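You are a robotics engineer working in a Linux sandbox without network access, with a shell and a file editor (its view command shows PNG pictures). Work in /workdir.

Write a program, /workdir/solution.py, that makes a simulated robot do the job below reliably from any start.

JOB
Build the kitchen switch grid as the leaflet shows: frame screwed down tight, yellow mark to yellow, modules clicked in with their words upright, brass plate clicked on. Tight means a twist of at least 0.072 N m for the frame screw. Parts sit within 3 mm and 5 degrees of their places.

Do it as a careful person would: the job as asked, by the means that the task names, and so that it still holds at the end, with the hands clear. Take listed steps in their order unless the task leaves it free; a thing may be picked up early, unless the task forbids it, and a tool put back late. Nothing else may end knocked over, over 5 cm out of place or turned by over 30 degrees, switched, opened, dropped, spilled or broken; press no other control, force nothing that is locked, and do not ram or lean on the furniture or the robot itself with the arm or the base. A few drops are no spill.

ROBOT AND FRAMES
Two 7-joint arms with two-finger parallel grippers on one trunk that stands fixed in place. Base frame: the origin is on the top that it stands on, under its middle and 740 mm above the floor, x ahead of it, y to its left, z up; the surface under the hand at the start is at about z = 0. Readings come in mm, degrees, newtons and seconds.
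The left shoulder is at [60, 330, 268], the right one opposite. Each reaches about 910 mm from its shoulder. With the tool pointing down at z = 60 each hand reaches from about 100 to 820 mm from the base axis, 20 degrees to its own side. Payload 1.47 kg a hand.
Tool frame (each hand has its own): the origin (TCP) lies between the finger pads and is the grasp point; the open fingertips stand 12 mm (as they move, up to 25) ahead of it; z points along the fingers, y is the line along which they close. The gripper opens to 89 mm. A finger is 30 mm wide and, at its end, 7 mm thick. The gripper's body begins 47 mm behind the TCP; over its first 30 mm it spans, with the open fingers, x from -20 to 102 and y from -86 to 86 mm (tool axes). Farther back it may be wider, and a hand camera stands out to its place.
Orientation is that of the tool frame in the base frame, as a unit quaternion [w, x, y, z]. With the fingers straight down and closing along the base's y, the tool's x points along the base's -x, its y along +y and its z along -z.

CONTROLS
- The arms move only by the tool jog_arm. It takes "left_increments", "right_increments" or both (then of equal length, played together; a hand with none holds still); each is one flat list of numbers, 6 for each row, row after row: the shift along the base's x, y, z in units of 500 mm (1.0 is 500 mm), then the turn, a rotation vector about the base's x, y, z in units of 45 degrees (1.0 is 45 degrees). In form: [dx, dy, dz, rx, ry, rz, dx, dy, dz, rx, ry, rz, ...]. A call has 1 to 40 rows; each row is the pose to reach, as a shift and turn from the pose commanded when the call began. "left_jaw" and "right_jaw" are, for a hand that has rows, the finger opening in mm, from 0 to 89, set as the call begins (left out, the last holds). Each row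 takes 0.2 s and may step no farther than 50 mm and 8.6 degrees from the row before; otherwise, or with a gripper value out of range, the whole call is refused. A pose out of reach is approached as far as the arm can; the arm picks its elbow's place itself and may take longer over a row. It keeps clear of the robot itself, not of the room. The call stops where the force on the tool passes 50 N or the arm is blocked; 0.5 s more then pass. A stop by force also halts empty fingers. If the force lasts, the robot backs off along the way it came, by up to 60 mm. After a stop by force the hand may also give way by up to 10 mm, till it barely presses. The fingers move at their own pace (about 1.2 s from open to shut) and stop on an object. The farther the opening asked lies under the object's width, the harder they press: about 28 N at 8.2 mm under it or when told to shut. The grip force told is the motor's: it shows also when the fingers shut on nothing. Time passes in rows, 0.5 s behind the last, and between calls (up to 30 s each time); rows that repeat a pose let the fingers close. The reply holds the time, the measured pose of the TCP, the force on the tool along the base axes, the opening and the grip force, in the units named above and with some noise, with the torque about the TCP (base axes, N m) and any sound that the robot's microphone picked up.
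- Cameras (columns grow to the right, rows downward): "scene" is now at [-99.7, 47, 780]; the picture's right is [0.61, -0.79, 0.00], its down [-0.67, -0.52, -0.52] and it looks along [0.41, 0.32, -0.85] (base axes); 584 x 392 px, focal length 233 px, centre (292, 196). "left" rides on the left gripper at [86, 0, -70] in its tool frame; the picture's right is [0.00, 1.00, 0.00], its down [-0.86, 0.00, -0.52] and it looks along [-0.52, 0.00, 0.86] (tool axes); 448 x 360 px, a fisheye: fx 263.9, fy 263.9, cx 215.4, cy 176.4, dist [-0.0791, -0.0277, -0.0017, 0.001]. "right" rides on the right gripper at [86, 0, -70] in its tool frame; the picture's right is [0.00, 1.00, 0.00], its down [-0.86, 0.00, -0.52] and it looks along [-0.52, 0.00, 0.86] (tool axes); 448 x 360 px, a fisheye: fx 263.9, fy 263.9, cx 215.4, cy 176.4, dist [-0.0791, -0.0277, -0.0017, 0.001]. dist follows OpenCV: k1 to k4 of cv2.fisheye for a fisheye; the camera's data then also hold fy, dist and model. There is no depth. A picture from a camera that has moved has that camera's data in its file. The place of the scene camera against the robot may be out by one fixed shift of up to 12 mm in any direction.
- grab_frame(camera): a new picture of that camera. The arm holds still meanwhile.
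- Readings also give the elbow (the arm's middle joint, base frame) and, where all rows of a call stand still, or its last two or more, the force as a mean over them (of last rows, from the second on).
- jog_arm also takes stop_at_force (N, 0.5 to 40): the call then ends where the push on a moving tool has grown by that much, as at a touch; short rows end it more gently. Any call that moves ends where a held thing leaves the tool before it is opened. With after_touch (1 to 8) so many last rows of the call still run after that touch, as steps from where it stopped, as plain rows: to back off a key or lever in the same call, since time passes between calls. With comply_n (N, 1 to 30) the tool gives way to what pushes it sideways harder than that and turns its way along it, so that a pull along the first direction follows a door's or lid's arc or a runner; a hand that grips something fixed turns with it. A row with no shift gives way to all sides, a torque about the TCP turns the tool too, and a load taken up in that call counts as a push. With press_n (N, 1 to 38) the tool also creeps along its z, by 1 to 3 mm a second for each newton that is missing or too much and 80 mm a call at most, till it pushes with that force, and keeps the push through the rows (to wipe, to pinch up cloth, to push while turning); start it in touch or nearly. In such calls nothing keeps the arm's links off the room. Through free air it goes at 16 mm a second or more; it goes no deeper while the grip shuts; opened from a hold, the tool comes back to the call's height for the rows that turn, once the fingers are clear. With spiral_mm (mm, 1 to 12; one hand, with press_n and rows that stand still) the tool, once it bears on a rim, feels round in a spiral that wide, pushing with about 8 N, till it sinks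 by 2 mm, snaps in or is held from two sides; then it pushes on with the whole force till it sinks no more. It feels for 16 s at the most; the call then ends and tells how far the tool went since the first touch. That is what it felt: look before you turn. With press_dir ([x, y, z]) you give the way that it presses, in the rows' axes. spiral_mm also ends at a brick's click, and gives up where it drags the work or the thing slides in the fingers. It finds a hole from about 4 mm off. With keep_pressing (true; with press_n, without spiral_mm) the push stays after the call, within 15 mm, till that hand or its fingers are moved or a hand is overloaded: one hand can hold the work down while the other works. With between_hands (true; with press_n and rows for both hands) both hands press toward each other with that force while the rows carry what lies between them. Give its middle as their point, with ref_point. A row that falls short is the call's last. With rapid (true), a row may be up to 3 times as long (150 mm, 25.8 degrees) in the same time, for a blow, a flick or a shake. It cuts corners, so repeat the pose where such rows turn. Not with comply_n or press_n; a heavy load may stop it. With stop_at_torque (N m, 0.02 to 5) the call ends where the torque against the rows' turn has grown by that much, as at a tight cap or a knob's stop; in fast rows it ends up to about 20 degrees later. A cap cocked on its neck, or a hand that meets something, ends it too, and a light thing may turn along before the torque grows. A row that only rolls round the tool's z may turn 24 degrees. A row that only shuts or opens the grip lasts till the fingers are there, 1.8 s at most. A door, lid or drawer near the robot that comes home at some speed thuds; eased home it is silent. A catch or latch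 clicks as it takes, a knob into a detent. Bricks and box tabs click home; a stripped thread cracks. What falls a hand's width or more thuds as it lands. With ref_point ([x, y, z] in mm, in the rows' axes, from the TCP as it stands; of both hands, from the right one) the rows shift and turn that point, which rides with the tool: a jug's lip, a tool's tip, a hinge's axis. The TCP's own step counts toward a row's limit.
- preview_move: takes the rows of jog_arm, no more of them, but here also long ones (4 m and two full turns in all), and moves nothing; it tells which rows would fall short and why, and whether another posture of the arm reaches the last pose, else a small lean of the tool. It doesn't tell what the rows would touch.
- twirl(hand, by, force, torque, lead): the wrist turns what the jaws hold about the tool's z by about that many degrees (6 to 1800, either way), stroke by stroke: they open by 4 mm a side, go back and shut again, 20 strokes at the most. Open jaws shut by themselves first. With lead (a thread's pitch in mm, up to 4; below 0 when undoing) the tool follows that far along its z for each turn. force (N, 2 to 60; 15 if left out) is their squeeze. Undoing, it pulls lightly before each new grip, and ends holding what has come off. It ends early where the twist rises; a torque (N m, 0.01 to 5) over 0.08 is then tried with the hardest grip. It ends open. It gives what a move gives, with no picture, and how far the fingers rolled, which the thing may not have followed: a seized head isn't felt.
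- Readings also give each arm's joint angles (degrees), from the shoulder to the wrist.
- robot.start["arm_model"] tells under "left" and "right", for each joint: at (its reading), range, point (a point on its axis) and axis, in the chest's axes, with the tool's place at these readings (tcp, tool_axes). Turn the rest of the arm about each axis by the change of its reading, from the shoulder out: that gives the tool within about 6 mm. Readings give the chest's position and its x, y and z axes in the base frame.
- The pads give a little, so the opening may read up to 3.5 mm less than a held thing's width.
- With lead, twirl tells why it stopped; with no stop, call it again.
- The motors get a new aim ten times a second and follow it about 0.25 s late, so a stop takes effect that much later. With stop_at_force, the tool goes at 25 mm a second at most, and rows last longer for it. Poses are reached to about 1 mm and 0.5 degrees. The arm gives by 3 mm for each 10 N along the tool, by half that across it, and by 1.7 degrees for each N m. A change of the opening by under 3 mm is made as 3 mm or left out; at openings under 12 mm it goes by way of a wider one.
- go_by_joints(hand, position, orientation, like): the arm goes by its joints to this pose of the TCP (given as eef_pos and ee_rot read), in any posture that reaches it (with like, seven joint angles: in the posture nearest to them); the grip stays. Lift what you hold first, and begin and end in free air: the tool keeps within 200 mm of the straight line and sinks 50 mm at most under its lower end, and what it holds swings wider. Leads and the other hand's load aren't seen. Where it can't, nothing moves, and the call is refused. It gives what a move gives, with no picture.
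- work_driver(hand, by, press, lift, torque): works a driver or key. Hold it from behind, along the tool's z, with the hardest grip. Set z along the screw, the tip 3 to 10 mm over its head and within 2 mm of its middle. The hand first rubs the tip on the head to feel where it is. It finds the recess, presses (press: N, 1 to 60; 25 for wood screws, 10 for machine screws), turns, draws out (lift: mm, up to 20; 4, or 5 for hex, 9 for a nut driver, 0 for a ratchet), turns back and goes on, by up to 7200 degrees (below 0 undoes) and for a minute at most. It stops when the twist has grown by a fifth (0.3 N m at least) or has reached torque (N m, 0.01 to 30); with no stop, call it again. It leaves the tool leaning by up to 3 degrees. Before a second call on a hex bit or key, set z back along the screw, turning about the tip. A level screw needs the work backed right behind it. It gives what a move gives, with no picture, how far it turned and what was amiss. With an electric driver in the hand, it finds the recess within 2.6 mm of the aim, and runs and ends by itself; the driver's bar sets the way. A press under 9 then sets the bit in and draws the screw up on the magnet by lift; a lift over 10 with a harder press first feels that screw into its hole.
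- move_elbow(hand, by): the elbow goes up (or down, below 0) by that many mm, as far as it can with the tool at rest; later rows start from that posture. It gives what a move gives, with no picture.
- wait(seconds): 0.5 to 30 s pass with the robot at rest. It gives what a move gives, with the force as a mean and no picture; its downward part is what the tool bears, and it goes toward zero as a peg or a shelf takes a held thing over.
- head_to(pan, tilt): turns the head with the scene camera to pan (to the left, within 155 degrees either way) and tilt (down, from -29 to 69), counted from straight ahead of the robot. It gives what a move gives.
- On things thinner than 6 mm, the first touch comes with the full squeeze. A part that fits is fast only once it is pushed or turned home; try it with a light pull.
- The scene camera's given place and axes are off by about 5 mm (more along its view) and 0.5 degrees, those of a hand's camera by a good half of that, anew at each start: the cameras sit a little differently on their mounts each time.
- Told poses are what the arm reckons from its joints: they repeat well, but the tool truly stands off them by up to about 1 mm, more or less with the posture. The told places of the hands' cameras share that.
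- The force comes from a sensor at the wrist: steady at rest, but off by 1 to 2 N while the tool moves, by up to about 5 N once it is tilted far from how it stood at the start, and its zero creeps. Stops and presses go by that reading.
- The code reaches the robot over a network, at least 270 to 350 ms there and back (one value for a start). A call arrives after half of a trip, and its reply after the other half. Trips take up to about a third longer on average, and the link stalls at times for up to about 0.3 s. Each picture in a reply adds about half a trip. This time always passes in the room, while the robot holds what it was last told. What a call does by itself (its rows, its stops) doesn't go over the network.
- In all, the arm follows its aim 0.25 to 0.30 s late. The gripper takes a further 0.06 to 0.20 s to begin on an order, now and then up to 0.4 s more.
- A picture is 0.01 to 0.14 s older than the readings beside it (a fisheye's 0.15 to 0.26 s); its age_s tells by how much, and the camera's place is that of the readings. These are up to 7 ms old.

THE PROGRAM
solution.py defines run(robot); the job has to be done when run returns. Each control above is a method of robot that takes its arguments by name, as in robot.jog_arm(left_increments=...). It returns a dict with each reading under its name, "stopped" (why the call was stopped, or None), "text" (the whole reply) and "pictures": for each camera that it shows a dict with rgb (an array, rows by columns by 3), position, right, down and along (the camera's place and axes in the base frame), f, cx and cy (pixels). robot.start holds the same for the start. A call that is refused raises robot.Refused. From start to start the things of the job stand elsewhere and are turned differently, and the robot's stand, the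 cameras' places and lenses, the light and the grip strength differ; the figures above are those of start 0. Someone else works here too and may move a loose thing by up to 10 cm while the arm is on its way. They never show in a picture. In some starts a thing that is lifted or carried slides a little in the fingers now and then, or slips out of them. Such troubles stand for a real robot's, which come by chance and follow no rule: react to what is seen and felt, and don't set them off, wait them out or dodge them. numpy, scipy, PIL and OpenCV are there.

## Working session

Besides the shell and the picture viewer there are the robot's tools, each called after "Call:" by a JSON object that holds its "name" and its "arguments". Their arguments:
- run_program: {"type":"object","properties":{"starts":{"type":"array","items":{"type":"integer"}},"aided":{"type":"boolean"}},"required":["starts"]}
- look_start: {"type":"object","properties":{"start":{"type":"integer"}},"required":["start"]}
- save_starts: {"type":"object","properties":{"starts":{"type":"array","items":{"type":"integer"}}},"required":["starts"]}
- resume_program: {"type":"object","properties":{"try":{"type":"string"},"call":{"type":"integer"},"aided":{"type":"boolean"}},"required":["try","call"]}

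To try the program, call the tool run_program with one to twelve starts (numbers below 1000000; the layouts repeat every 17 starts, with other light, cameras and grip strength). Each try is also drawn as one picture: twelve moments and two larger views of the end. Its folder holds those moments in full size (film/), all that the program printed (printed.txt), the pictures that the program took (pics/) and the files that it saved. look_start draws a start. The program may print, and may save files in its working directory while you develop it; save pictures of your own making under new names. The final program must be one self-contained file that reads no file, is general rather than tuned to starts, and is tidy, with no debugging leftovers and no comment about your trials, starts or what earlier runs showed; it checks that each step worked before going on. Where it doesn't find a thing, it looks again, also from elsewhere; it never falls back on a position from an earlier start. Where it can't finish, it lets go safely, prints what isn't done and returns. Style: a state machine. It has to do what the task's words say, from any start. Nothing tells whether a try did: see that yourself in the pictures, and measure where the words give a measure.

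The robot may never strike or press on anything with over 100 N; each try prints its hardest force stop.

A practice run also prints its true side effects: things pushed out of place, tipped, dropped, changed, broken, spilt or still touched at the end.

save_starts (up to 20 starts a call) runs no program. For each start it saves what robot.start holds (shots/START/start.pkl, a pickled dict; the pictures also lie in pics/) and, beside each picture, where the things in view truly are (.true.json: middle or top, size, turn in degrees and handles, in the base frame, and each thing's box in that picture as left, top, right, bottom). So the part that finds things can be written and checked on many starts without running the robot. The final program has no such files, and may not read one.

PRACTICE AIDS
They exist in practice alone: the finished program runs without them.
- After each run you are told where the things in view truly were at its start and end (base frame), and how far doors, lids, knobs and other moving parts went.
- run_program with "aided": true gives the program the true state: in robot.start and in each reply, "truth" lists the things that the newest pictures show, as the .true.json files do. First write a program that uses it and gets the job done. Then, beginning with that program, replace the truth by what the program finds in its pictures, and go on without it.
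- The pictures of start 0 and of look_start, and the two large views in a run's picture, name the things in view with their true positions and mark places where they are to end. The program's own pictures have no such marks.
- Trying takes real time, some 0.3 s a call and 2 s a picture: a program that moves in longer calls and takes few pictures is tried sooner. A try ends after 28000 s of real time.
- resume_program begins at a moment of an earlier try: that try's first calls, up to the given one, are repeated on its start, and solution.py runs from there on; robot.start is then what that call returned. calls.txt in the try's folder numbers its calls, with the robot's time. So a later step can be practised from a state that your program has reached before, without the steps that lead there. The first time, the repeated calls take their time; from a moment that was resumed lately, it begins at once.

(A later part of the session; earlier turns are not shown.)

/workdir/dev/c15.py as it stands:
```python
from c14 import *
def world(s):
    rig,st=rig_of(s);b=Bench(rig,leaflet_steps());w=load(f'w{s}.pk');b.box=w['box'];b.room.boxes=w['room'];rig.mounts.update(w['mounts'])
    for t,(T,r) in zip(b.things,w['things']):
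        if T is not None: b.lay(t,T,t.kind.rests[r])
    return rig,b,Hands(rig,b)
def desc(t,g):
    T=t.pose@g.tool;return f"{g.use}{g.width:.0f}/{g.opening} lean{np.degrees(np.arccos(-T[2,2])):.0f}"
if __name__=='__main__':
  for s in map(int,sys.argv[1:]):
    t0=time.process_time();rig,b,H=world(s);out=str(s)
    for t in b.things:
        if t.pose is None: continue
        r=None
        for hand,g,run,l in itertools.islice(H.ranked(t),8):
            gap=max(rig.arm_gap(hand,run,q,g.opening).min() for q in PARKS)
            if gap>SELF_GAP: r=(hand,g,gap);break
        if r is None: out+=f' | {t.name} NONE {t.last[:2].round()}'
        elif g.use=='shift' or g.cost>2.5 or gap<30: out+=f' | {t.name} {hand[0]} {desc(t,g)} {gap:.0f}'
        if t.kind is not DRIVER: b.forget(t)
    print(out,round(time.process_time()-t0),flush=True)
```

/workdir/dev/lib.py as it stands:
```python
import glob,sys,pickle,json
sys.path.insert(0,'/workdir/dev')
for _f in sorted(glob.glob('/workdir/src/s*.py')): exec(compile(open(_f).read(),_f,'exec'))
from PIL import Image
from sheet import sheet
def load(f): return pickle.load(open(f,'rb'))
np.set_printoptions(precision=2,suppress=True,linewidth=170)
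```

```bash
cd /workdir/dev && (python3 m1.py 0 1 3 > m1a.txt 2>&1 & python3 m1.py 8 11 14 > m1b.txt 2>&1; wait; cat m1a.txt m1b.txt | cut -c1-220)
```

```text
layout 0
   no side view neon
   no side view middle fuse
The switch grid is built.
  calls 298 go 87 cpu 41 [291. 300.] [(280, 18, 134), (280, 21, 138), (300, -121, 188), (300, -79, 212), (360, -22, 142), (360, -21, 138), (360, 21, 138), (360, 22, 142)]
layout 1
The switch grid is built.
  calls 295 go 84 cpu 29 [340.  50.] [(279, -82, 143), (300, -128, 193), (300, -122, 142), (300, -121, 138), (300, -79, 138), (300, -78, 142), (300, -72, 207)]
layout 3
The switch grid is built.
  calls 303 go 92 cpu 27 [340. -50.] [(175, 13, 136), (190, -22, 252), (206, -13, 138), (206, 13, 138), (300, 72, 193), (300, 128, 207)]
layout 8
The switch grid is built.
  calls 307 go 87 cpu 29 [551. -40.] [(280, -22, 142), (280, -21, 138), (280, -21, 212), (280, 21, 138), (280, 21, 188), (360, 22, 142)]
layout 11
The switch grid is built.
  calls 307 go 87 cpu 28 [340.  50.] [(174, -13, 188), (206, -13, 138), (206, 13, 138), (206, 13, 212), (300, -122, 142), (300, -121, 138), (300, -79, 138), (300, -78, 142)]
layout 14
The switch grid is built.
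  calls 293 go 82 cpu 28 [340. 150.] [(300, -122, 142), (300, -121, 138), (300, -121, 188), (300, -79, 138), (300, -79, 212), (300, -78, 142)]
```

Call:
{"name": "run_program", "arguments": {"starts": [18,19,21,24,26,29,30,34,35,36,37,38], "aided": true}}

```text
start 18: the program ran to its end; ended at 2984 s after 1276 calls; force stops 0; side effects: none; picture: runs/032_start18/film.png
truly, at the start (base frame, mm): grid frame middle [241.0, 287.0, 28.0], turned -120.0 degrees; frame screw middle [501.0, 34.0, 3.0], turned -77.0 degrees; frame screw middle [517.0, -137.0, 3.0], turned 74.0 degrees; oven switch middle [350.0, -153.0, 13.0], turned 166.0 degrees; hob switch middle [193.0, -143.0, 13.0], turned 61.0 degrees; fridge switch middle [274.0, -203.0, 13.0], turned 59.0 degrees; neon indicator middle [124.0, -232.0, 13.0], turned -4.0 degrees; fuse module middle [146.0, 70.0, 12.0], turned 107.0 degrees; fuse module middle [163.0, 138.0, 12.0], turned -167.0 degrees; brass cover plate middle [505.0, 286.0, 27.0], turned -80.0 degrees; screw block middle [415.0, -165.0, 10.0], turned -90.0 degrees; leaflet middle [655.0, -104.0, 133.0], turned -91.0 degrees; cross screwdriver middle [266.0, -390.0, 15.0], turned 17.0 degrees; batten rest middle [241.0, 287.0, 11.0], turned -120.0 degrees; batten rest middle [505.0, 286.0, 11.0], turned -80.0 degrees
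truly, at the end (base frame, mm): grid frame middle [340.0, 51.0, 56.0], turned -90.0 degrees; frame screw middle [340.0, 106.0, 54.0], turned -173.0 degrees; frame screw middle [340.0, -6.0, 54.0], turned 79.0 degrees; oven switch middle [371.0, 82.0, 59.0], turned -91.0 degrees; hob switch middle [372.0, 51.0, 60.0], turned -90.0 degrees; fridge switch middle [372.0, 20.0, 59.0], turned -90.0 degrees; neon indicator middle [309.0, 82.0, 59.0], turned -89.0 degrees; fuse module middle [310.0, 20.0, 58.0], turned -90.0 degrees; fuse module middle [310.0, 51.0, 58.0], turned -90.0 degrees; brass cover plate middle [435.0, 110.0, 48.0], turned -89.0 degrees; cross screwdriver middle [268.0, -390.0, 15.0], turned 15.0 degrees; batten rest middle [241.0, 287.0, 11.0], turned -120.0 degrees; batten rest middle [505.0, 286.0, 11.0], turned -80.0 degrees; screw block middle [417.0, -165.0, 10.0], turned -92.0 degrees
FIT: the right arm was stopped on its way: stopped (right hand): the held thing left the tool; the commanded pose is now the measured one
HAND_OVER: the right arm was stopped on its way: stopped (right hand): the held thing left the tool; the commanded pose is now the measured one
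FIT: the brass plate has slipped out of the fingers
FIND: the brass plate is nowhere to be seen
FIND: the brass plate is nowhere to be seen
FIND: the brass plate is nowhere to be seen
FIND: the brass plate is nowhere to be seen
FIND: the brass plate is nowhere to be seen
FIND: the brass plate is nowhere to be seen
FIND: the brass plate is nowhere to be seen
FIND: the brass plate is nowhere to be seen
FIND: the brass plate is nowhere to be seen
FIND: the brass plate is nowhere to be seen
FIND: the brass plate is nowhere to be seen
FIND: the brass plate is nowhere to be seen
FIND: the brass plate is nowhere to be seen
FIND: the brass plate is nowhere to be seen
FIND: the brass plate is nowhere to be seen
Not done: brass plate not fitted
sim 2984.0 calls 1275

start 19: the program ran to its end; ended at 1379 s after 489 calls; force stops 0; side effects: none; picture: runs/032_start19/film.png
truly, at the start (base frame, mm): grid frame middle [300.0, 282.0, 28.0], turned -114.0 degrees; frame screw middle [303.0, -154.0, 3.0], turned 179.0 degrees; frame screw middle [389.0, 153.0, 3.0], turned -94.0 degrees; oven switch middle [213.0, -13.0, 13.0], turned -20.0 degrees; hob switch middle [498.0, -16.0, 13.0], turned 71.0 degrees; fridge switch middle [346.0, -225.0, 13.0], turned 94.0 degrees; neon indicator middle [218.0, -300.0, 13.0], turned -73.0 degrees; fuse module middle [198.0, -93.0, 12.0], turned 7.0 degrees; fuse module middle [479.0, -83.0, 12.0], turned -50.0 degrees; brass cover plate middle [527.0, 239.0, 27.0], turned -80.0 degrees; screw block middle [415.0, -215.0, 10.0], turned -90.0 degrees; leaflet middle [647.0, -139.0, 133.0], turned -92.0 degrees; batten rest middle [300.0, 282.0, 11.0], turned -114.0 degrees; batten rest middle [527.0, 239.0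, 11.0], turned -80.0 degrees; cross screwdriver middle [345.0, -422.0, 15.0], turned -35.0 degrees
truly, at the end (base frame, mm): grid frame middle [340.0, 0.0, 56.0], turned -90.0 degrees; oven switch middle [371.0, 31.0, 59.0], turned -90.0 degrees; hob switch middle [371.0, 0.0, 59.0], turned -90.0 degrees; fridge switch middle [372.0, -31.0, 59.0], turned -90.0 degrees; neon indicator middle [309.0, 31.0, 59.0], turned -90.0 degrees; fuse module middle [309.0, 0.0, 58.0], turned -90.0 degrees; fuse module middle [309.0, -31.0, 58.0], turned -90.0 degrees; brass cover plate middle [340.0, 0.0, 67.0], turned -90.0 degrees; cross screwdriver middle [346.0, -421.0, 15.0], turned -35.0 degrees; batten rest middle [300.0, 282.0, 11.0], turned -114.0 degrees; screw block middle [415.0, -215.0, 10.0], turned -90.0 degrees; batten rest middle [527.0, 239.0, 11.0], turned -80.0 degrees; masking tape middle [690.0, 580.0, 13.0], turned -90.0 degrees
The switch grid is built.
sim 1378.7 calls 489

start 21: the program ran to its end; ended at 1318 s after 485 calls; force stops 0; side effects: none; picture: runs/032_start21/film.png
truly, at the start (base frame, mm): grid frame middle [189.0, 181.0, 28.0], turned -119.0 degrees; frame screw middle [217.0, -218.0, 3.0], turned 123.0 degrees; frame screw middle [478.0, -253.0, 3.0], turned -82.0 degrees; oven switch middle [205.0, -380.0, 13.0], turned -44.0 degrees; hob switch middle [211.0, -295.0, 13.0], turned 102.0 degrees; fridge switch middle [321.0, -303.0, 13.0], turned 70.0 degrees; neon indicator middle [480.0, -137.0, 13.0], turned -56.0 degrees; fuse module middle [344.0, -232.0, 12.0], turned 89.0 degrees; fuse module middle [213.0, -21.0, 12.0], turned 137.0 degrees; brass cover plate middle [489.0, 228.0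, 27.0], turned -79.0 degrees; screw block middle [415.0, -265.0, 10.0], turned -90.0 degrees; leaflet middle [625.0, -170.0, 133.0], turned -92.0 degrees; batten rest middle [489.0, 228.0, 11.0], turned -79.0 degrees; batten rest middle [189.0, 181.0, 11.0], turned -119.0 degrees; cross screwdriver middle [383.0, -470.0, 15.0], turned -29.0 degrees
truly, at the end (base frame, mm): grid frame middle [341.0, -51.0, 56.0], turned -90.0 degrees; oven switch middle [372.0, -20.0, 59.0], turned -89.0 degrees; hob switch middle [372.0, -51.0, 59.0], turned -90.0 degrees; fridge switch middle [372.0, -82.0, 59.0], turned -90.0 degrees; neon indicator middle [310.0, -20.0, 59.0], turned -90.0 degrees; fuse module middle [310.0, -51.0, 58.0], turned -90.0 degrees; fuse module middle [310.0, -82.0, 58.0], turned -90.0 degrees; brass cover plate middle [341.0, -51.0, 67.0], turned -90.0 degrees; cross screwdriver middle [387.0, -471.0, 15.0], turned -29.0 degrees; screw block middle [415.0, -265.0, 10.0], turned -90.0 degrees; batten rest middle [489.0, 228.0, 11.0], turned -79.0 degrees; masking tape middle [690.0, 530.0, 13.0], turned -90.0 degrees
The switch grid is built.
sim 1317.4 calls 482

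start 24: the program ran to its end; ended at 1330 s after 505 calls; force stops 0; side effects: none; picture: runs/032_start24/film.png
truly, at the start (base frame, mm): grid frame middle [226.0, 159.0, 28.0], turned -66.0 degrees; frame screw middle [492.0, -103.0, 3.0], turned -78.0 degrees; frame screw middle [162.0, -33.0, 3.0], turned -165.0 degrees; oven switch middle [486.0, -268.0, 13.0], turned -26.0 degrees; hob switch middle [334.0, -221.0, 13.0], turned -50.0 degrees; fridge switch middle [121.0, -123.0, 13.0], turned -2.0 degrees; neon indicator middle [180.0, -452.0, 13.0], turned -150.0 degrees; fuse module middle [234.0, -328.0, 12.0], turned -19.0 degrees; fuse module middle [485.0, -189.0, 12.0], turned -158.0 degrees; brass cover plate middle [481.0, 226.0, 27.0], turned -118.0 degrees; cross screwdriver middle [429.0, -447.0, 15.0], turned -30.0 degrees; screw block middle [415.0, -265.0, 10.0], turned -90.0 degrees; batten rest middle [226.0, 159.0, 11.0], turned -66.0 degrees; leaflet middle [628.0, -141.0, 133.0], turned -90.0 degrees; batten rest middle [481.0, 226.0, 11.0], turned -118.0 degrees
truly, at the end (base frame, mm): grid frame middle [341.0, -51.0, 56.0], turned -90.0 degrees; oven switch middle [372.0, -20.0, 59.0], turned -90.0 degrees; hob switch middle [372.0, -51.0, 59.0], turned -90.0 degrees; fridge switch middle [372.0, -82.0, 59.0], turned -90.0 degrees; neon indicator middle [310.0, -19.0, 59.0], turned -90.0 degrees; fuse module middle [310.0, -81.0, 58.0], turned -90.0 degrees; fuse module middle [310.0, -50.0, 58.0], turned -90.0 degrees; brass cover plate middle [341.0, -51.0, 67.0], turned -90.0 degrees; cross screwdriver middle [429.0, -446.0, 15.0], turned -30.0 degrees; screw block middle [415.0, -265.0,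 10.0], turned -90.0 degrees; batten rest middle [481.0, 226.0, 11.0], turned -118.0 degrees; masking tape middle [690.0, 530.0, 13.0], turned -90.0 degrees
The switch grid is built.
sim 1329.4 calls 502

start 26: the program ran to its end; ended at 1972 s after 817 calls; force stops 0; side effects: none; picture: runs/032_start26/film.png
truly, at the start (base frame, mm): grid frame middle [273.0, 315.0, 28.0], turned -72.0 degrees; frame screw middle [67.0, -46.0, 3.0], turned 122.0 degrees; frame screw middle [358.0, -257.0, 3.0], turned -179.0 degrees; oven switch middle [193.0, -315.0, 13.0], turned 101.0 degrees; hob switch middle [146.0, 17.0, 13.0], turned 177.0 degrees; fridge switch middle [68.0, -208.0, 13.0], turned -66.0 degrees; neon indicator middle [233.0, -206.0, 13.0], turned -165.0 degrees; fuse module middle [208.0, 141.0, 12.0], turned -72.0 degrees; fuse module middle [308.0, -194.0, 12.0], turned -109.0 degrees; brass cover plate middle [542.0, 247.0, 27.0], turned -90.0 degrees; cross screwdriver middle [354.0, -363.0, 15.0], turned -6.0 degrees; screw block middle [415.0, -165.0, 10.0], turned -90.0 degrees; leaflet middle [581.0, -66.0, 133.0], turned -87.0 degrees; batten rest middle [542.0, 247.0, 11.0], turned -90.0 degrees; batten rest middle [273.0, 315.0, 11.0], turned -72.0 degrees
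truly, at the end (base frame, mm): grid frame middle [339.0, 51.0, 56.0], turned -90.0 degrees; oven switch middle [371.0, 82.0, 60.0], turned -90.0 degrees; hob switch middle [371.0, 51.0, 59.0], turned -90.0 degrees; fridge switch middle [371.0, 20.0, 59.0], turned -90.0 degrees; neon indicator middle [309.0, 82.0, 59.0], turned -90.0 degrees; fuse module middle [309.0, 51.0, 58.0], turned -90.0 degrees; fuse module middle [309.0, 20.0, 58.0], turned -90.0 degrees; brass cover plate middle [339.0, 51.0, 67.0], turned -90.0 degrees; cross screwdriver middle [353.0, -362.0, 15.0], turned -5.0 degrees; batten rest middle [273.0, 315.0, 11.0], turned -72.0 degrees; batten rest middle [542.0, 247.0, 11.0], turned -90.0 degrees; screw block middle [415.0, -165.0, 10.0], turned -90.0 degrees; masking tape middle [690.0, 630.0, 13.0], turned -90.0 degrees
PICK: the right screw is not where it was
PICK: no hand gets at the oven switch
PICK: no hand gets at the oven switch
HAND_OVER: the fingers meet something at the hob switch
HAND_OVER: the fingers meet something at the hob switch
HAND_OVER: the fingers meet something at the hob switch
HAND_OVER: the fingers meet something at the fridge switch
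HAND_OVER: the fingers meet something at the fridge switch
HAND_OVER: the fingers meet something at the fridge switch
PICK: the right fuse is not where it was
The switch grid is built.
sim 1972.2 calls 771

start 29: the program ran to its end; ended at 677 s after 199 calls; force stops 0; side effects: none; picture: runs/032_start29/film.png
truly, at the start (base frame, mm): grid frame middle [252.0, 213.0, 28.0], turned -110.0 degrees; frame screw middle [512.0, -79.0, 3.0], turned -42.0 degrees; frame screw middle [513.0, -141.0, 3.0], turned -2.0 degrees; oven switch middle [397.0, -199.0, 13.0], turned -54.0 degrees; hob switch middle [215.0, -17.0, 13.0], turned 54.0 degrees; fridge switch middle [141.0, -67.0, 13.0], turned 71.0 degrees; neon indicator middle [231.0, -211.0, 13.0], turned 65.0 degrees; fuse module middle [196.0, -435.0, 12.0], turned -12.0 degrees; fuse module middle [486.0, 3.0, 12.0], turned -4.0 degrees; brass cover plate middle [491.0, 187.0, 27.0], turned -75.0 degrees; screw block middle [415.0, -265.0, 10.0], turned -90.0 degrees; leaflet middle [642.0, -143.0, 133.0], turned -91.0 degrees; cross screwdriver middle [364.0, -433.0, 15.0], turned -16.0 degrees; batten rest middle [252.0, 213.0, 11.0], turned -110.0 degrees; batten rest middle [491.0, 187.0, 11.0], turned -75.0 degrees
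truly, at the end (base frame, mm): grid frame middle [340.0, -49.0, 56.0], turned -90.0 degrees; frame screw middle [340.0, -106.0, 54.0], turned 139.0 degrees; frame screw middle [340.0, 6.0, 54.0], turned 62.0 degrees; oven switch middle [397.0, -199.0, 13.0], turned -54.0 degrees; hob switch middle [215.0, -17.0, 13.0], turned 54.0 degrees; fridge switch middle [141.0, -67.0, 13.0], turned 71.0 degrees; neon indicator middle [231.0, -211.0, 13.0], turned 65.0 degrees; fuse module middle [196.0, -435.0, 12.0], turned -12.0 degrees; fuse module middle [486.0, 3.0, 12.0], turned -4.0 degrees; brass cover plate middle [491.0, 187.0, 27.0], turned -75.0 degrees; screw block middle [415.0, -265.0, 10.0], turned -90.0 degrees; cross screwdriver middle [364.0, -433.0, 15.0], turned -16.0 degrees; leaflet middle [642.0, -143.0, 133.0], turned -91.0 degrees; batten rest middle [491.0, 187.0, 11.0], turned -75.0 degrees; batten rest middle [252.0, 213.0, 11.0], turned -110.0 degrees
SECURE: the left hand falls short by 1 mm
SECURE: the other arm cannot make room for the right one
SECURE: the other arm cannot make room for the right one
SECURE: the other arm cannot make room for the right one
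SECURE: the other arm cannot make room for the right one
SECURE: the other arm cannot make room for the right one
SECURE: the other arm cannot make room for the right one
SECURE: the other arm cannot make room for the right one
SECURE: the other arm cannot make room for the right one
SECURE: the other arm cannot make room for the right one
SECURE: the other arm cannot make room for the right one
SECURE: the other arm cannot make room for the right one
SECURE: the other arm cannot make room for the right one
SECURE: the other arm cannot make room for the right one
SECURE: the other arm cannot make room for the right one
SECURE: the other arm cannot make room for the right one
Not done: right screw not fitted, oven switch not fitted, hob switch not fitted, fridge switch not fitted, neon not fitted, middle fuse not fitted, right fuse not fitted, brass plate not fitted, left screw not tight, right screw not tight
sim 676.6 calls 199

start 30: the program ran to its end; ended at 1527 s after 570 calls; force stops 0; side effects: none; picture: runs/032_start30/film.png
truly, at the start (base frame, mm): grid frame middle [255.0, 188.0, 28.0], turned -58.0 degrees; frame screw middle [180.0, -137.0, 3.0], turned -117.0 degrees; frame screw middle [464.0, -221.0, 3.0], turned 7.0 degrees; oven switch middle [502.0, -292.0, 13.0], turned -147.0 degrees; hob switch middle [481.0, -132.0, 13.0], turned -132.0 degrees; fridge switch middle [248.0, -303.0, 13.0], turned 124.0 degrees; neon indicator middle [321.0, -318.0, 13.0], turned -8.0 degrees; fuse module middle [308.0, -195.0, 12.0], turned 107.0 degrees; fuse module middle [68.0, -175.0, 12.0], turned -79.0 degrees; brass cover plate middle [536.0, 106.0, 27.0], turned -91.0 degrees; screw block middle [415.0, -265.0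, 10.0], turned -90.0 degrees; cross screwdriver middle [313.0, -475.0, 15.0], turned 7.0 degrees; batten rest middle [536.0, 106.0, 11.0], turned -91.0 degrees; leaflet middle [660.0, -199.0, 133.0], turned -92.0 degrees; batten rest middle [255.0, 188.0, 11.0], turned -58.0 degrees
truly, at the end (base frame, mm): grid frame middle [340.0, -51.0, 56.0], turned -90.0 degrees; oven switch middle [371.0, -20.0, 60.0], turned -90.0 degrees; hob switch middle [371.0, -51.0, 59.0], turned -90.0 degrees; fridge switch middle [371.0, -82.0, 60.0], turned -90.0 degrees; neon indicator middle [309.0, -20.0, 59.0], turned -90.0 degrees; fuse module middle [309.0, -51.0, 58.0], turned -90.0 degrees; fuse module middle [309.0, -82.0, 58.0], turned -90.0 degrees; brass cover plate middle [340.0, -51.0, 67.0], turned -90.0 degrees; cross screwdriver middle [315.0, -476.0, 15.0], turned 8.0 degrees; screw block middle [413.0, -265.0, 10.0], turned -89.0 degrees; masking tape middle [690.0, 530.0, 13.0], turned -90.0 degrees; batten rest middle [255.0, 188.0, 11.0], turned -58.0 degrees
HAND_OVER: the left arm was stopped on its way: stopped (left hand): the held thing left the tool; the commanded pose is now the measured one
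PICK: the right hand was stopped: stopped in row 6 (right hand): the held thing left the tool; the commanded pose is now the measured one
HAND_OVER: the right arm was stopped on its way: stopped (right hand): the held thing left the tool; the commanded pose is now the measured one
The switch grid is built.
sim 1526.6 calls 568

start 34: the program ran to its end; ended at 1425 s after 473 calls; force stops 0; side effects: none; picture: runs/032_start34/film.png
truly, at the start (base frame, mm): grid frame middle [177.0, 540.0, 28.0], turned -102.0 degrees; frame screw middle [140.0, -25.0, 3.0], turned -170.0 degrees; frame screw middle [233.0, -42.0, 4.0], turned -74.0 degrees; oven switch middle [17.0, 103.0, 13.0], turned 91.0 degrees; hob switch middle [424.0, 45.0, 13.0], turned 67.0 degrees; fridge switch middle [245.0, 136.0, 13.0], turned -172.0 degrees; neon indicator middle [257.0, 56.0, 13.0], turned 88.0 degrees; fuse module middle [171.0, 68.0, 12.0], turned -62.0 degrees; fuse module middle [102.0, 175.0, 12.0], turned 57.0 degrees; brass cover plate middle [426.0, 553.0, 27.0], turned -61.0 degrees; leaflet middle [573.0, 217.0, 133.0], turned -89.0 degrees; screw block middle [365.0, 85.0, 10.0], turned -90.0 degrees; batten rest middle [426.0, 553.0, 11.0], turned -61.0 degrees; cross screwdriver middle [303.0, -129.0, 15.0], turned -23.0 degrees; batten rest middle [177.0, 540.0, 11.0], turned -102.0 degrees
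truly, at the end (base frame, mm): grid frame middle [291.0, 300.0, 56.0], turned -90.0 degrees; oven switch middle [322.0, 331.0, 60.0], turned -90.0 degrees; hob switch middle [322.0, 300.0, 59.0], turned -90.0 degrees; fridge switch middle [322.0, 269.0, 60.0], turned -90.0 degrees; neon indicator middle [260.0, 331.0, 59.0], turned -90.0 degrees; fuse module middle [260.0, 268.0, 58.0], turned -90.0 degrees; fuse module middle [260.0, 300.0, 58.0], turned -90.0 degrees; brass cover plate middle [291.0, 300.0, 67.0], turned -90.0 degrees; batten rest middle [426.0, 553.0, 11.0], turned -61.0 degrees; batten rest middle [177.0, 540.0, 11.0], turned -102.0 degrees; leaflet middle [573.0, 217.0, 133.0], turned -89.0 degrees
The switch grid is built.
sim 1425.1 calls 473

start 35: the program ran to its end; ended at 936 s after 253 calls; force stops 0; side effects: gs driver is still touched; picture: runs/032_start35/film.png
truly, at the start (base frame, mm): grid frame middle [241.0, 287.0, 28.0], turned -120.0 degrees; oven switch middle [350.0, -153.0, 13.0], turned 166.0 degrees; hob switch middle [193.0, -143.0, 13.0], turned 61.0 degrees; fridge switch middle [274.0, -203.0, 13.0], turned 59.0 degrees; neon indicator middle [124.0, -232.0, 13.0], turned -4.0 degrees; fuse module middle [146.0, 70.0, 12.0], turned 107.0 degrees; fuse module middle [163.0, 138.0, 12.0], turned -167.0 degrees; brass cover plate middle [505.0, 286.0, 27.0], turned -80.0 degrees; screw block middle [415.0, -165.0, 10.0], turned -90.0 degrees; leaflet middle [655.0, -104.0, 133.0], turned -91.0 degrees; batten rest middle [241.0, 287.0, 11.0], turned -120.0 degrees; batten rest middle [505.0, 286.0, 11.0], turned -80.0 degrees; cross screwdriver middle [266.0, -390.0, 15.0], turned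 17.0 degrees
truly, at the end (base frame, mm): grid frame middle [341.0, 50.0, 56.0], turned -90.0 degrees; frame screw middle [340.0, -6.0, 54.0], turned 178.0 degrees; oven switch middle [350.0, -153.0, 13.0], turned 166.0 degrees; hob switch middle [193.0, -143.0, 13.0], turned 61.0 degrees; fridge switch middle [274.0, -203.0, 13.0], turned 59.0 degrees; neon indicator middle [124.0, -232.0, 13.0], turned -4.0 degrees; fuse module middle [146.0, 70.0, 12.0], turned 107.0 degrees; fuse module middle [163.0, 138.0, 12.0], turned -167.0 degrees; brass cover plate middle [505.0, 286.0, 27.0], turned -80.0 degrees; cross screwdriver middle [367.0, 504.0, 214.0], turned -16.0 degrees; batten rest middle [241.0, 287.0, 11.0], turned -120.0 degrees; batten rest middle [505.0, 286.0, 11.0], turned -80.0 degrees; screw block middle [415.0, -165.0, 10.0], turned -90.0 degrees; masking tape middle [690.0, 630.0, 13.0], turned -90.0 degrees
PICK: the right screw is not where it was
HAND_OVER: the other arm cannot make room for the left one
HAND_OVER: the other arm cannot make room for the left one
HAND_OVER: the other arm cannot make room for the left one
SHIFT: the other arm cannot make room for the left one
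HAND_OVER: the other arm cannot make room for the left one
HAND_OVER: the other arm cannot make room for the left one
SHIFT: the other arm cannot make room for the left one
HAND_OVER: the other arm cannot make room for the left one
HAND_OVER: the other arm cannot make room for the left one
SHIFT: the other arm cannot make room for the left one
HAND_OVER: the other arm cannot make room for the left one
HAND_OVER: the other arm cannot make room for the left one
SHIFT: the other arm cannot make room for the left one
HAND_OVER: the other arm cannot make room for the left one
HAND_OVER: the other arm cannot make room for the left one
SHIFT: the other arm cannot make room for the left one
GIVE_UP: the other arm cannot make room for the left one
Not done: oven switch not fitted, hob switch not fitted, fridge switch not fitted, neon not fitted, middle fuse not fitted, right fuse not fitted, brass plate not fitted, screwdriver not put back
sim 935.7 calls 253

start 36: the program ran to its end; ended at 1383 s after 534 calls; force stops 0; side effects: none; picture: runs/032_start36/film.png
truly, at the start (base frame, mm): grid frame middle [300.0, 282.0, 28.0], turned -114.0 degrees; frame screw middle [303.0, -154.0, 3.0], turned 179.0 degrees; frame screw middle [389.0, 153.0, 3.0], turned -94.0 degrees; oven switch middle [213.0, -13.0, 13.0], turned -20.0 degrees; hob switch middle [498.0, -16.0, 13.0], turned 71.0 degrees; fridge switch middle [346.0, -225.0, 13.0], turned 94.0 degrees; neon indicator middle [218.0, -300.0, 13.0], turned -73.0 degrees; fuse module middle [198.0, -93.0, 12.0], turned 7.0 degrees; fuse module middle [479.0, -83.0, 12.0], turned -50.0 degrees; brass cover plate middle [527.0, 239.0, 27.0], turned -80.0 degrees; screw block middle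 [415.0, -215.0, 10.0], turned -90.0 degrees; batten rest middle [300.0, 282.0, 11.0], turned -114.0 degrees; leaflet middle [647.0, -139.0, 133.0], turned -92.0 degrees; batten rest middle [527.0, 239.0, 11.0], turned -80.0 degrees; cross screwdriver middle [345.0, -422.0, 15.0], turned -35.0 degrees
truly, at the end (base frame, mm): grid frame middle [341.0, 1.0, 56.0], turned -90.0 degrees; oven switch middle [372.0, 32.0, 59.0], turned -90.0 degrees; hob switch middle [372.0, 1.0, 60.0], turned -90.0 degrees; fridge switch middle [372.0, -30.0, 59.0], turned -90.0 degrees; neon indicator middle [310.0, 31.0, 59.0], turned -90.0 degrees; fuse module middle [310.0, 0.0, 58.0], turned -90.0 degrees; fuse module middle [310.0, -31.0, 58.0], turned -90.0 degrees; brass cover plate middle [341.0, 1.0, 67.0], turned -90.0 degrees; cross screwdriver middle [347.0, -421.0, 15.0], turned -34.0 degrees; batten rest middle [300.0, 282.0, 11.0], turned -114.0 degrees; screw block middle [415.0, -215.0, 10.0], turned -90.0 degrees; batten rest middle [528.0, 239.0, 11.0], turned -80.0 degrees; masking tape middle [690.0, 580.0, 13.0], turned -90.0 degrees
FIT: the left arm was stopped on its way: stopped (left hand): the held thing left the tool; the commanded pose is now the measured one
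The switch grid is built.
sim 1382.4 calls 534

start 37: the program ran to its end; ended at 1550 s after 571 calls; force stops 0; side effects: none; picture: runs/032_start37/film.png
truly, at the start (base frame, mm): grid frame middle [295.0, 185.0, 28.0], turned -117.0 degrees; frame screw middle [352.0, -349.0, 3.0], turned -22.0 degrees; oven switch middle [119.0, -220.0, 13.0], turned -55.0 degrees; hob switch middle [140.0, -140.0, 13.0], turned -61.0 degrees; fridge switch middle [256.0, -220.0, 13.0], turned -121.0 degrees; neon indicator middle [434.0, -395.0, 13.0], turned -4.0 degrees; fuse module middle [189.0, -230.0, 12.0], turned 169.0 degrees; fuse module middle [476.0, 44.0, 12.0], turned 19.0 degrees; brass cover plate middle [542.0, 188.0, 27.0], turned -73.0 degrees; screw block middle [415.0, -265.0, 10.0], turned -90.0 degrees; leaflet middle [661.0, -199.0, 133.0], turned -89.0 degrees; batten rest middle [295.0, 185.0, 11.0], turned -117.0 degrees; batten rest middle [542.0, 188.0, 11.0], turned -73.0 degrees; cross screwdriver middle [209.0, -463.0, 15.0], turned -30.0 degrees
truly, at the end (base frame, mm): grid frame middle [340.0, -50.0, 56.0], turned -90.0 degrees; oven switch middle [371.0, -19.0, 59.0], turned -90.0 degrees; hob switch middle [371.0, -50.0, 59.0], turned -90.0 degrees; fridge switch middle [371.0, -81.0, 59.0], turned -90.0 degrees; neon indicator middle [309.0, -19.0, 60.0], turned -90.0 degrees; fuse module middle [309.0, -81.0, 58.0], turned -90.0 degrees; fuse module middle [309.0, -50.0, 58.0], turned -90.0 degrees; brass cover plate middle [340.0, -50.0, 67.0], turned -90.0 degrees; cross screwdriver middle [209.0, -463.0, 15.0], turned -31.0 degrees; screw block middle [415.0, -265.0, 10.0], turned -90.0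 degrees; masking tape middle [690.0, 530.0, 13.0], turned -90.0 degrees; batten rest middle [295.0, 185.0, 11.0], turned -117.0 degrees
PICK: the right hand was stopped: stopped in row 6 (right hand): the held thing left the tool; the commanded pose is now the measured one
The switch grid is built.
sim 1549.6 calls 563

start 38: the program ran to its end; ended at 1366 s after 499 calls; force stops 0; side effects: none; picture: runs/032_start38/film.png
truly, at the start (base frame, mm): grid frame middle [189.0, 181.0, 28.0], turned -119.0 degrees; frame screw middle [217.0, -218.0, 3.0], turned 123.0 degrees; frame screw middle [478.0, -253.0, 3.0], turned -82.0 degrees; oven switch middle [205.0, -380.0, 13.0], turned -44.0 degrees; hob switch middle [211.0, -295.0, 13.0], turned 102.0 degrees; fridge switch middle [321.0, -303.0, 13.0], turned 70.0 degrees; neon indicator middle [480.0, -137.0, 13.0], turned -56.0 degrees; fuse module middle [344.0, -232.0, 12.0], turned 89.0 degrees; fuse module middle [213.0, -21.0, 12.0], turned 137.0 degrees; brass cover plate middle [489.0, 228.0, 27.0], turned -79.0 degrees; cross screwdriver middle [383.0, -470.0, 15.0], turned -29.0 degrees; screw block middle [415.0, -265.0, 10.0], turned -90.0 degrees; batten rest middle [489.0, 228.0, 11.0], turned -79.0 degrees; leaflet middle [625.0, -170.0, 133.0], turned -92.0 degrees; batten rest middle [189.0, 181.0, 11.0], turned -119.0 degrees
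truly, at the end (base frame, mm): grid frame middle [340.0, -49.0, 56.0], turned -90.0 degrees; oven switch middle [372.0, -18.0, 59.0], turned -90.0 degrees; hob switch middle [372.0, -49.0, 59.0], turned -90.0 degrees; fridge switch middle [371.0, -80.0, 59.0], turned -90.0 degrees; neon indicator middle [310.0, -19.0, 60.0], turned -90.0 degrees; fuse module middle [310.0, -80.0, 58.0], turned -89.0 degrees; fuse module middle [310.0, -49.0, 58.0], turned -90.0 degrees; brass cover plate middle [340.0, -49.0, 67.0], turned -90.0 degrees; cross screwdriver middle [383.0, -469.0, 15.0], turned -29.0 degrees; screw block middle [415.0, -265.0, 10.0], turned -90.0 degrees; batten rest middle [489.0, 228.0, 11.0], turned -79.0 degrees; masking tape middle [690.0, 530.0, 13.0], turned -90.0 degrees
PICK: no hand gets at the right screw
The switch grid is built.
sim 1365.9 calls 491
```

```bash
cd /workdir && cat dev/lg.sh; grep -n "==\|!!" runs/032_start29/log.txt | head -24; sed -n '/== secure_rightscrew/,$p' runs/032_start29/log.txt | head -30 | cut -c1-330
```

```text
#!/bin/bash
# lg.sh run from to
sed -e 's/joints allow a turn.*//' -e "s/'//g" -e 's/stopped (\(left\|right\) hand): /ST:/' -e 's/; the commanded pose is now the measured one//' -e 's/\.0\([],]\)/\1/g' -e 's/, /,/g' /workdir/runs/$1/log.txt | awk -v a=$2 -v b=$3 '{ if ($1 ~ /^[0-9]+$/) n=$1; if (n>=a && n<=b) print }' | sed -e "s/stops so far.*//" | grep -v "^ *[0-9]* t[0-9]* go_by.* w [0-9.]* *$" | cut -c1-${4:-230}
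1:== find_box call 0 cpu 0
3:== survey call 1 cpu 2
49:== pick_frame call 46 cpu 32
60:== fit_frame call 54 cpu 33
75:== pick_leftscrew call 67 cpu 33
87:== hand_over_leftscrew call 76 cpu 36
100:== fit_leftscrew call 87 cpu 37
115:== secure_leftscrew call 100 cpu 37
124:== pick_rightscrew call 108 cpu 37
138:== hand_over_rightscrew call 119 cpu 41
151:== fit_rightscrew call 130 cpu 42
164:== secure_rightscrew call 141 cpu 42
175:!! TROUBLE Trouble the left hand falls short by 1 mm
176:== recover_rightscrew call 151 cpu 42
179:== secure_rightscrew call 153 cpu 42
183:!! TROUBLE Trouble the other arm cannot make room for the right one
184:== recover_rightscrew call 156 cpu 43
186:== secure_rightscrew call 157 cpu 43
189:!! TROUBLE Trouble the other arm cannot make room for the right one
190:== recover_rightscrew call 159 cpu 44
192:== secure_rightscrew call 160 cpu 44
195:!! TROUBLE Trouble the other arm cannot make room for the right one
196:== recover_rightscrew call 162 cpu 45
198:== secure_rightscrew call 163 cpu 45
== secure_rightscrew call 141 cpu 42
  142 t456 jog_a l {'d': [-0.6, 0.8, 4.5, 1.7, 1.0, -0.0]} [337.6, -106.2, 95.5] F [0.5, 0.1, -0.3] Tz 0.01 w 19.6  
  143 t459 jog_a l {'stop_at_force': 2, 'd': [0.0, 0.0, -12.0, 0.0, 0.0, 0.0]} [338.0, -106.2, 87.7] F [-0.1, 0.6, 0.7] Tz 0.02 w 19.6 stopped in row 11 (left hand): the force on the tool changed by as much as was asked; the commanded pose now l 
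  144 t461 jog_a l {'d': [0.4, -0.1, 3.0, -0.1, -0.2, -0.1]} [338.0, -106.4, 90.5] F [0.3, 0.0, -0.5] Tz 0.0 w 19.6  
  145 t463 jog_a l {'left_jaw': 0.0, 'd': [0.0, 0.0, 0.0, 0.0, 0.0, 0.0]} [338.1, -105.6, 90.2] F [1.4, 1.7, -0.6] Tz 0.01 w 8.8  
  146 t523 twirl l {'by': 950, 'force': 15, 'lead': 0.7} [339.4, -107.0, 88.8] F [0.0, 0.1, -0.1] Tz 0.0 w 14.8  fingers rolled: 950.0 strokes: 7
  147 t525 jog_a l {'d': [-1.0, 0.7, 0.2, 0.2, -0.9, 51.0]} [338.0, -105.6, 89.5] F [0.1, 0.2, -0.3] Tz 0.01 w 14.8  
  148 t586 twirl l {'by': 950, 'force': 15, 'lead': 0.07} [339.1, -107.1, 89.0] F [0.4, 0.3, -0.5] Tz -0.01 w 14.8  fingers rolled: 630.0 strokes: 7
  149 t587 jog_a l {'d': [-0.7, 0.8, 0.0, 0.2, 0.1, -151.1]} [338.1, -107.2, 89.2] F [-0.1, 0.0, 0.0] Tz 0.0 w 14.8  left hand out of reach, approached as far as the arm can: row 2 (row 2: joint 7 at its end (1 is at the shoulder); short by 0.0 mm and 5.0 degrees)
  150 t588 jog_a l {'d': [0.3, 0.9, -0.2, 0.1, -0.1, -142.0]} [338.7, -106.7, 88.9] F [0.1, 0.1, 0.3] Tz 0.0 w 14.8  left hand out of reach, approached as far as the arm can: row 1 (row 1: joint 7 at its end (1 is at the shoulder); short by 0.0 mm and 6.0 degrees)
  151 t590 jog_a l {'d': [-0.3, 0.4, 0.1, -0.1, 0.2, -141.6]} [338.7, -106.9, 88.9] F [0.1, 0.0, 0.0] Tz 0.0 w 14.8  left hand out of reach, approached as far as the arm can: row 1 (row 1: joint 7 at its end (1 is at the shoulder); short by 0.0 mm and 7.0 degrees)
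!! TROUBLE Trouble the left hand falls short by 1 mm
== recover_rightscrew call 151 cpu 42
  152 t591 wait r {'seconds': 0.5} [228.6, -170.7, 228.7] F [0.4, -1.0, 0.7] Tz 0.07 w 88.8  
  153 t592 jog_a l {'d': [-0.1, -0.1, 45.0, 0.0, 0.0, 0.0]} [338.6, -107.1, 134.0] F [0.4, -0.2, -0.5] Tz 0.0 w 14.8  
== secure_rightscrew call 153 cpu 42
  154 t594 jog_a l {'left_jaw': 20.0, 'd': [0.0, 0.0, 0.0, 0.0, 0.0, 0.0]} [338.8, -107.0, 133.9] F [0.2, -0.2, -0.2] Tz 0.0 w 19.6  
  155 t599 go_by r {} [493.2, -532.3, 282.0] F [0.0, 0.1, -0.2] Tz 0.02 w 88.8  
  156 t602 jog_a r {'right_jaw': 20.0, 'd': [0.0, 0.0, 0.0, 0.0, 0.0, 0.0]} [493.4, -532.1, 282.0] F [0.1, -0.2, -0.1] Tz 0.03 w 19.9  
!! TROUBLE Trouble the other arm cannot make room for the right one
== recover_rightscrew call 156 cpu 43
  157 t603 wait r {'seconds': 0.5} [493.4, -532.1, 282.0] F [0.1, -0.1, -0.2] Tz 0.02 w 19.9  
== secure_rightscrew call 157 cpu 43
  158 t605 jog_a l {'left_jaw': 20.0, 'd': [0.0, 0.0, 0.0, 0.0, 0.0, 0.0]} [338.8, -107.1, 133.9] F [0.4, -0.2, -0.4] Tz 0.0 w 19.6  
  159 t607 jog_a r {'right_jaw': 20.0, 'd': [0.0, 0.0, 0.0, 0.0, 0.0, 0.0]} [493.4, -532.1, 282.0] F [0.1, -0.1, -0.2] Tz 0.02 w 19.9  
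!! TROUBLE Trouble the other arm cannot make room for the right one
== recover_rightscrew call 159 cpu 44
  160 t608 wait r {'seconds': 0.5} [493.4, -532.1, 282.0] F [0.1, -0.2, -0.2] Tz 0.02 w 19.9  
== secure_rightscrew call 160 cpu 44
  161 t610 jog_a l {'left_jaw': 20.0, 'd': [0.0, 0.0, 0.0, 0.0, 0.0, 0.0]} [338.8, -107.0, 134.0] F [0.4, -0.1, -0.2] Tz 0.0 w 19.6  
```

```bash
cd /workdir && grep -n "==\|!!" runs/032_start35/log.txt | head -34; grep -B28 -m1 "other arm cannot" runs/032_start35/log.txt | cut -c1-300
```

```text
1:== find_box call 0 cpu 0
3:== survey call 1 cpu 2
47:== pick_frame call 44 cpu 32
58:== fit_frame call 52 cpu 32
72:== pick_leftscrew call 64 cpu 33
84:== hand_over_leftscrew call 73 cpu 35
96:== fit_leftscrew call 83 cpu 36
109:== secure_leftscrew call 94 cpu 36
118:== pick_rightscrew call 102 cpu 36
126:!! TROUBLE Trouble the right screw is not where it was
127:== recover_rightscrew call 107 cpu 39
129:== find_rightscrew call 108 cpu 39
161:== pick_rightscrew call 137 cpu 49
173:== hand_over_rightscrew call 146 cpu 51
185:== fit_rightscrew call 156 cpu 52
200:== secure_rightscrew call 169 cpu 53
210:== pick_screwdriver call 178 cpu 53
221:== hand_over_screwdriver call 186 cpu 54
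234:== fit_screwdriver call 197 cpu 55
259:== hand_over_screwdriver call 219 cpu 60
261:!! TROUBLE Trouble the other arm cannot make room for the left one
262:== recover_screwdriver call 220 cpu 67
264:== hand_over_screwdriver call 221 cpu 67
266:!! TROUBLE Trouble the other arm cannot make room for the left one
267:== recover_screwdriver call 222 cpu 74
269:== hand_over_screwdriver call 223 cpu 74
271:!! TROUBLE Trouble the other arm cannot make room for the left one
272:== recover_screwdriver call 224 cpu 80
274:== shift_screwdriver call 225 cpu 80
276:!! TROUBLE Trouble the other arm cannot make room for the left one
277:== recover_screwdriver call 226 cpu 86
279:== hand_over_screwdriver call 227 cpu 86
281:!! TROUBLE Trouble the other arm cannot make room for the left one
282:== recover_screwdriver call 228 cpu 93
  197 t693 jog_a r {'d': [1.0, -63.4, 39.9, -0.1, -0.1, 0.1]} [301.3, -191.7, 232.8] F [-0.7, 0.6, 0.2] Tz -0.1 w 55.7  
== fit_screwdriver call 197 cpu 55
  198 t697 go_by l {} [340.6, 107.0, 286.5] F [0.0, -0.1, -0.7] Tz -0.02 w 33.6  
  199 t698 jog_a l {'d': [-0.4, -0.4, -28.6, 0.1, -0.0, 0.1]} [339.7, 106.8, 257.6] F [-0.2, 0.0, -0.8] Tz -0.02 w 33.6  
  200 snap left
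  201 t701 jog_a r {'right_jaw': 89.0, 'd': [0.0, 0.0, 0.0, 0.0, 0.0, 0.0]} [301.3, -191.4, 232.7] F [-0.7, 0.6, 0.1] Tz -0.1 w 88.4  
  202 t704 go_by r {} [168.4, 4.1, 326.3] F [0.0, 0.6, -0.6] Tz -0.01 w 88.4  
  203 t706 go_by r {} [242.0, 89.5, 263.6] F [-0.4, 0.3, -0.2] Tz -0.03 w 88.4  
  204 t708 go_by r {} [242.1, 89.1, 192.8] F [-0.5, 0.1, -0.6] Tz -0.02 w 88.4  
  205 snap right
   held vs nominal [-1.1, -0.1, 0.6, 0.1, 0.5, 0.0] change [-0.5, -0.6, -0.6, -0.1, 0.5, -0.0] offs [[1.0, -0.5, 0.2, 0.08], [0.8, -0.4, 0.5, 0.02]] like [0.49, 0.58]
  206 preview every row is in reach
  207 t710 jog_a l {'d': [1.8, -1.2, -5.2, 0.1, 0.5, 0.1]} [341.2, 105.3, 252.9] F [-0.1, -0.1, -0.8] Tz -0.02 w 33.6  
  208 t734 work_ l {'by': 2400, 'press': 10, 'lift': 4, 'torque': 0.2} [342.5, 111.3, 246.5] F [-0.1, 0.1, 0.6] Tz -0.01 w 33.6 the twist has grown turned: 20.0
  209 t735 jog_a l {'d': [0.0, 0.0, 30.0, 0.0, 0.0, 0.0]} [342.3, 111.7, 276.6] F [-0.2, 0.1, -1.0] Tz -0.02 w 33.6  
  210 t743 go_by l {} [341.2, -6.6, 286.9] F [-0.1, 0.2, -0.8] Tz -0.02 w 33.6  
  211 t744 jog_a l {'d': [-0.2, 0.5, -28.4, 0.0, -0.3, 0.2]} [340.2, -6.0, 259.0] F [-0.2, 0.0, -0.7] Tz -0.02 w 33.6  
  212 snap left
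  213 t746 jog_a r {'right_jaw': 89.0, 'd': [0.0, 0.0, 0.0, 0.0, 0.0, 0.0]} [242.5, 89.4, 193.6] F [-0.3, 0.4, -0.4] Tz -0.03 w 88.4  
  214 t748 go_by r {} [241.8, -23.0, 193.1] F [-0.2, 0.0, -0.4] Tz -0.01 w 88.4  
  215 snap right
   held vs nominal [-1.2, -0.1, 0.6, 0.4, 0.2, 0.0] change [1.0, -0.8, 0.0, -0.3, -0.3, -0.0] offs [[1.3, -0.4, 0.3, 0.07], [0.3, -0.7, 0.8, 0.01]] like [0.4, 0.43]
  216 preview every row is in reach
  217 t750 jog_a l {'d': [1.4, -0.4, -5.7, -0.4, -0.1, 0.1]} [341.7, -5.5, 253.2] F [-0.3, 0.0, -0.6] Tz -0.01 w 33.6  
  218 t771 work_ l {'by': 2400, 'press': 10, 'lift': 4, 'torque': 0.2} [341.0, 0.6, 246.0] F [-0.1, -0.1, 0.7] Tz -0.01 w 33.6 the twist has grown turned: 4.0
  219 t773 jog_a l {'d': [0.0, 0.0, 30.0, 0.0, 0.0, 0.0]} [340.7, 0.8, 276.4] F [0.0, 0.1, -1.0] Tz -0.02 w 33.6  
== hand_over_screwdriver call 219 cpu 60
  220 t776 jog_a r {'right_jaw': 55.0, 'd': [0.0, 0.0, 0.0, 0.0, 0.0, 0.0]} [241.8, -23.3, 193.1] F [-0.4, 0.0, -0.5] Tz -0.01 w 55.7  
!! TROUBLE Trouble the other arm cannot make room for the left one
```

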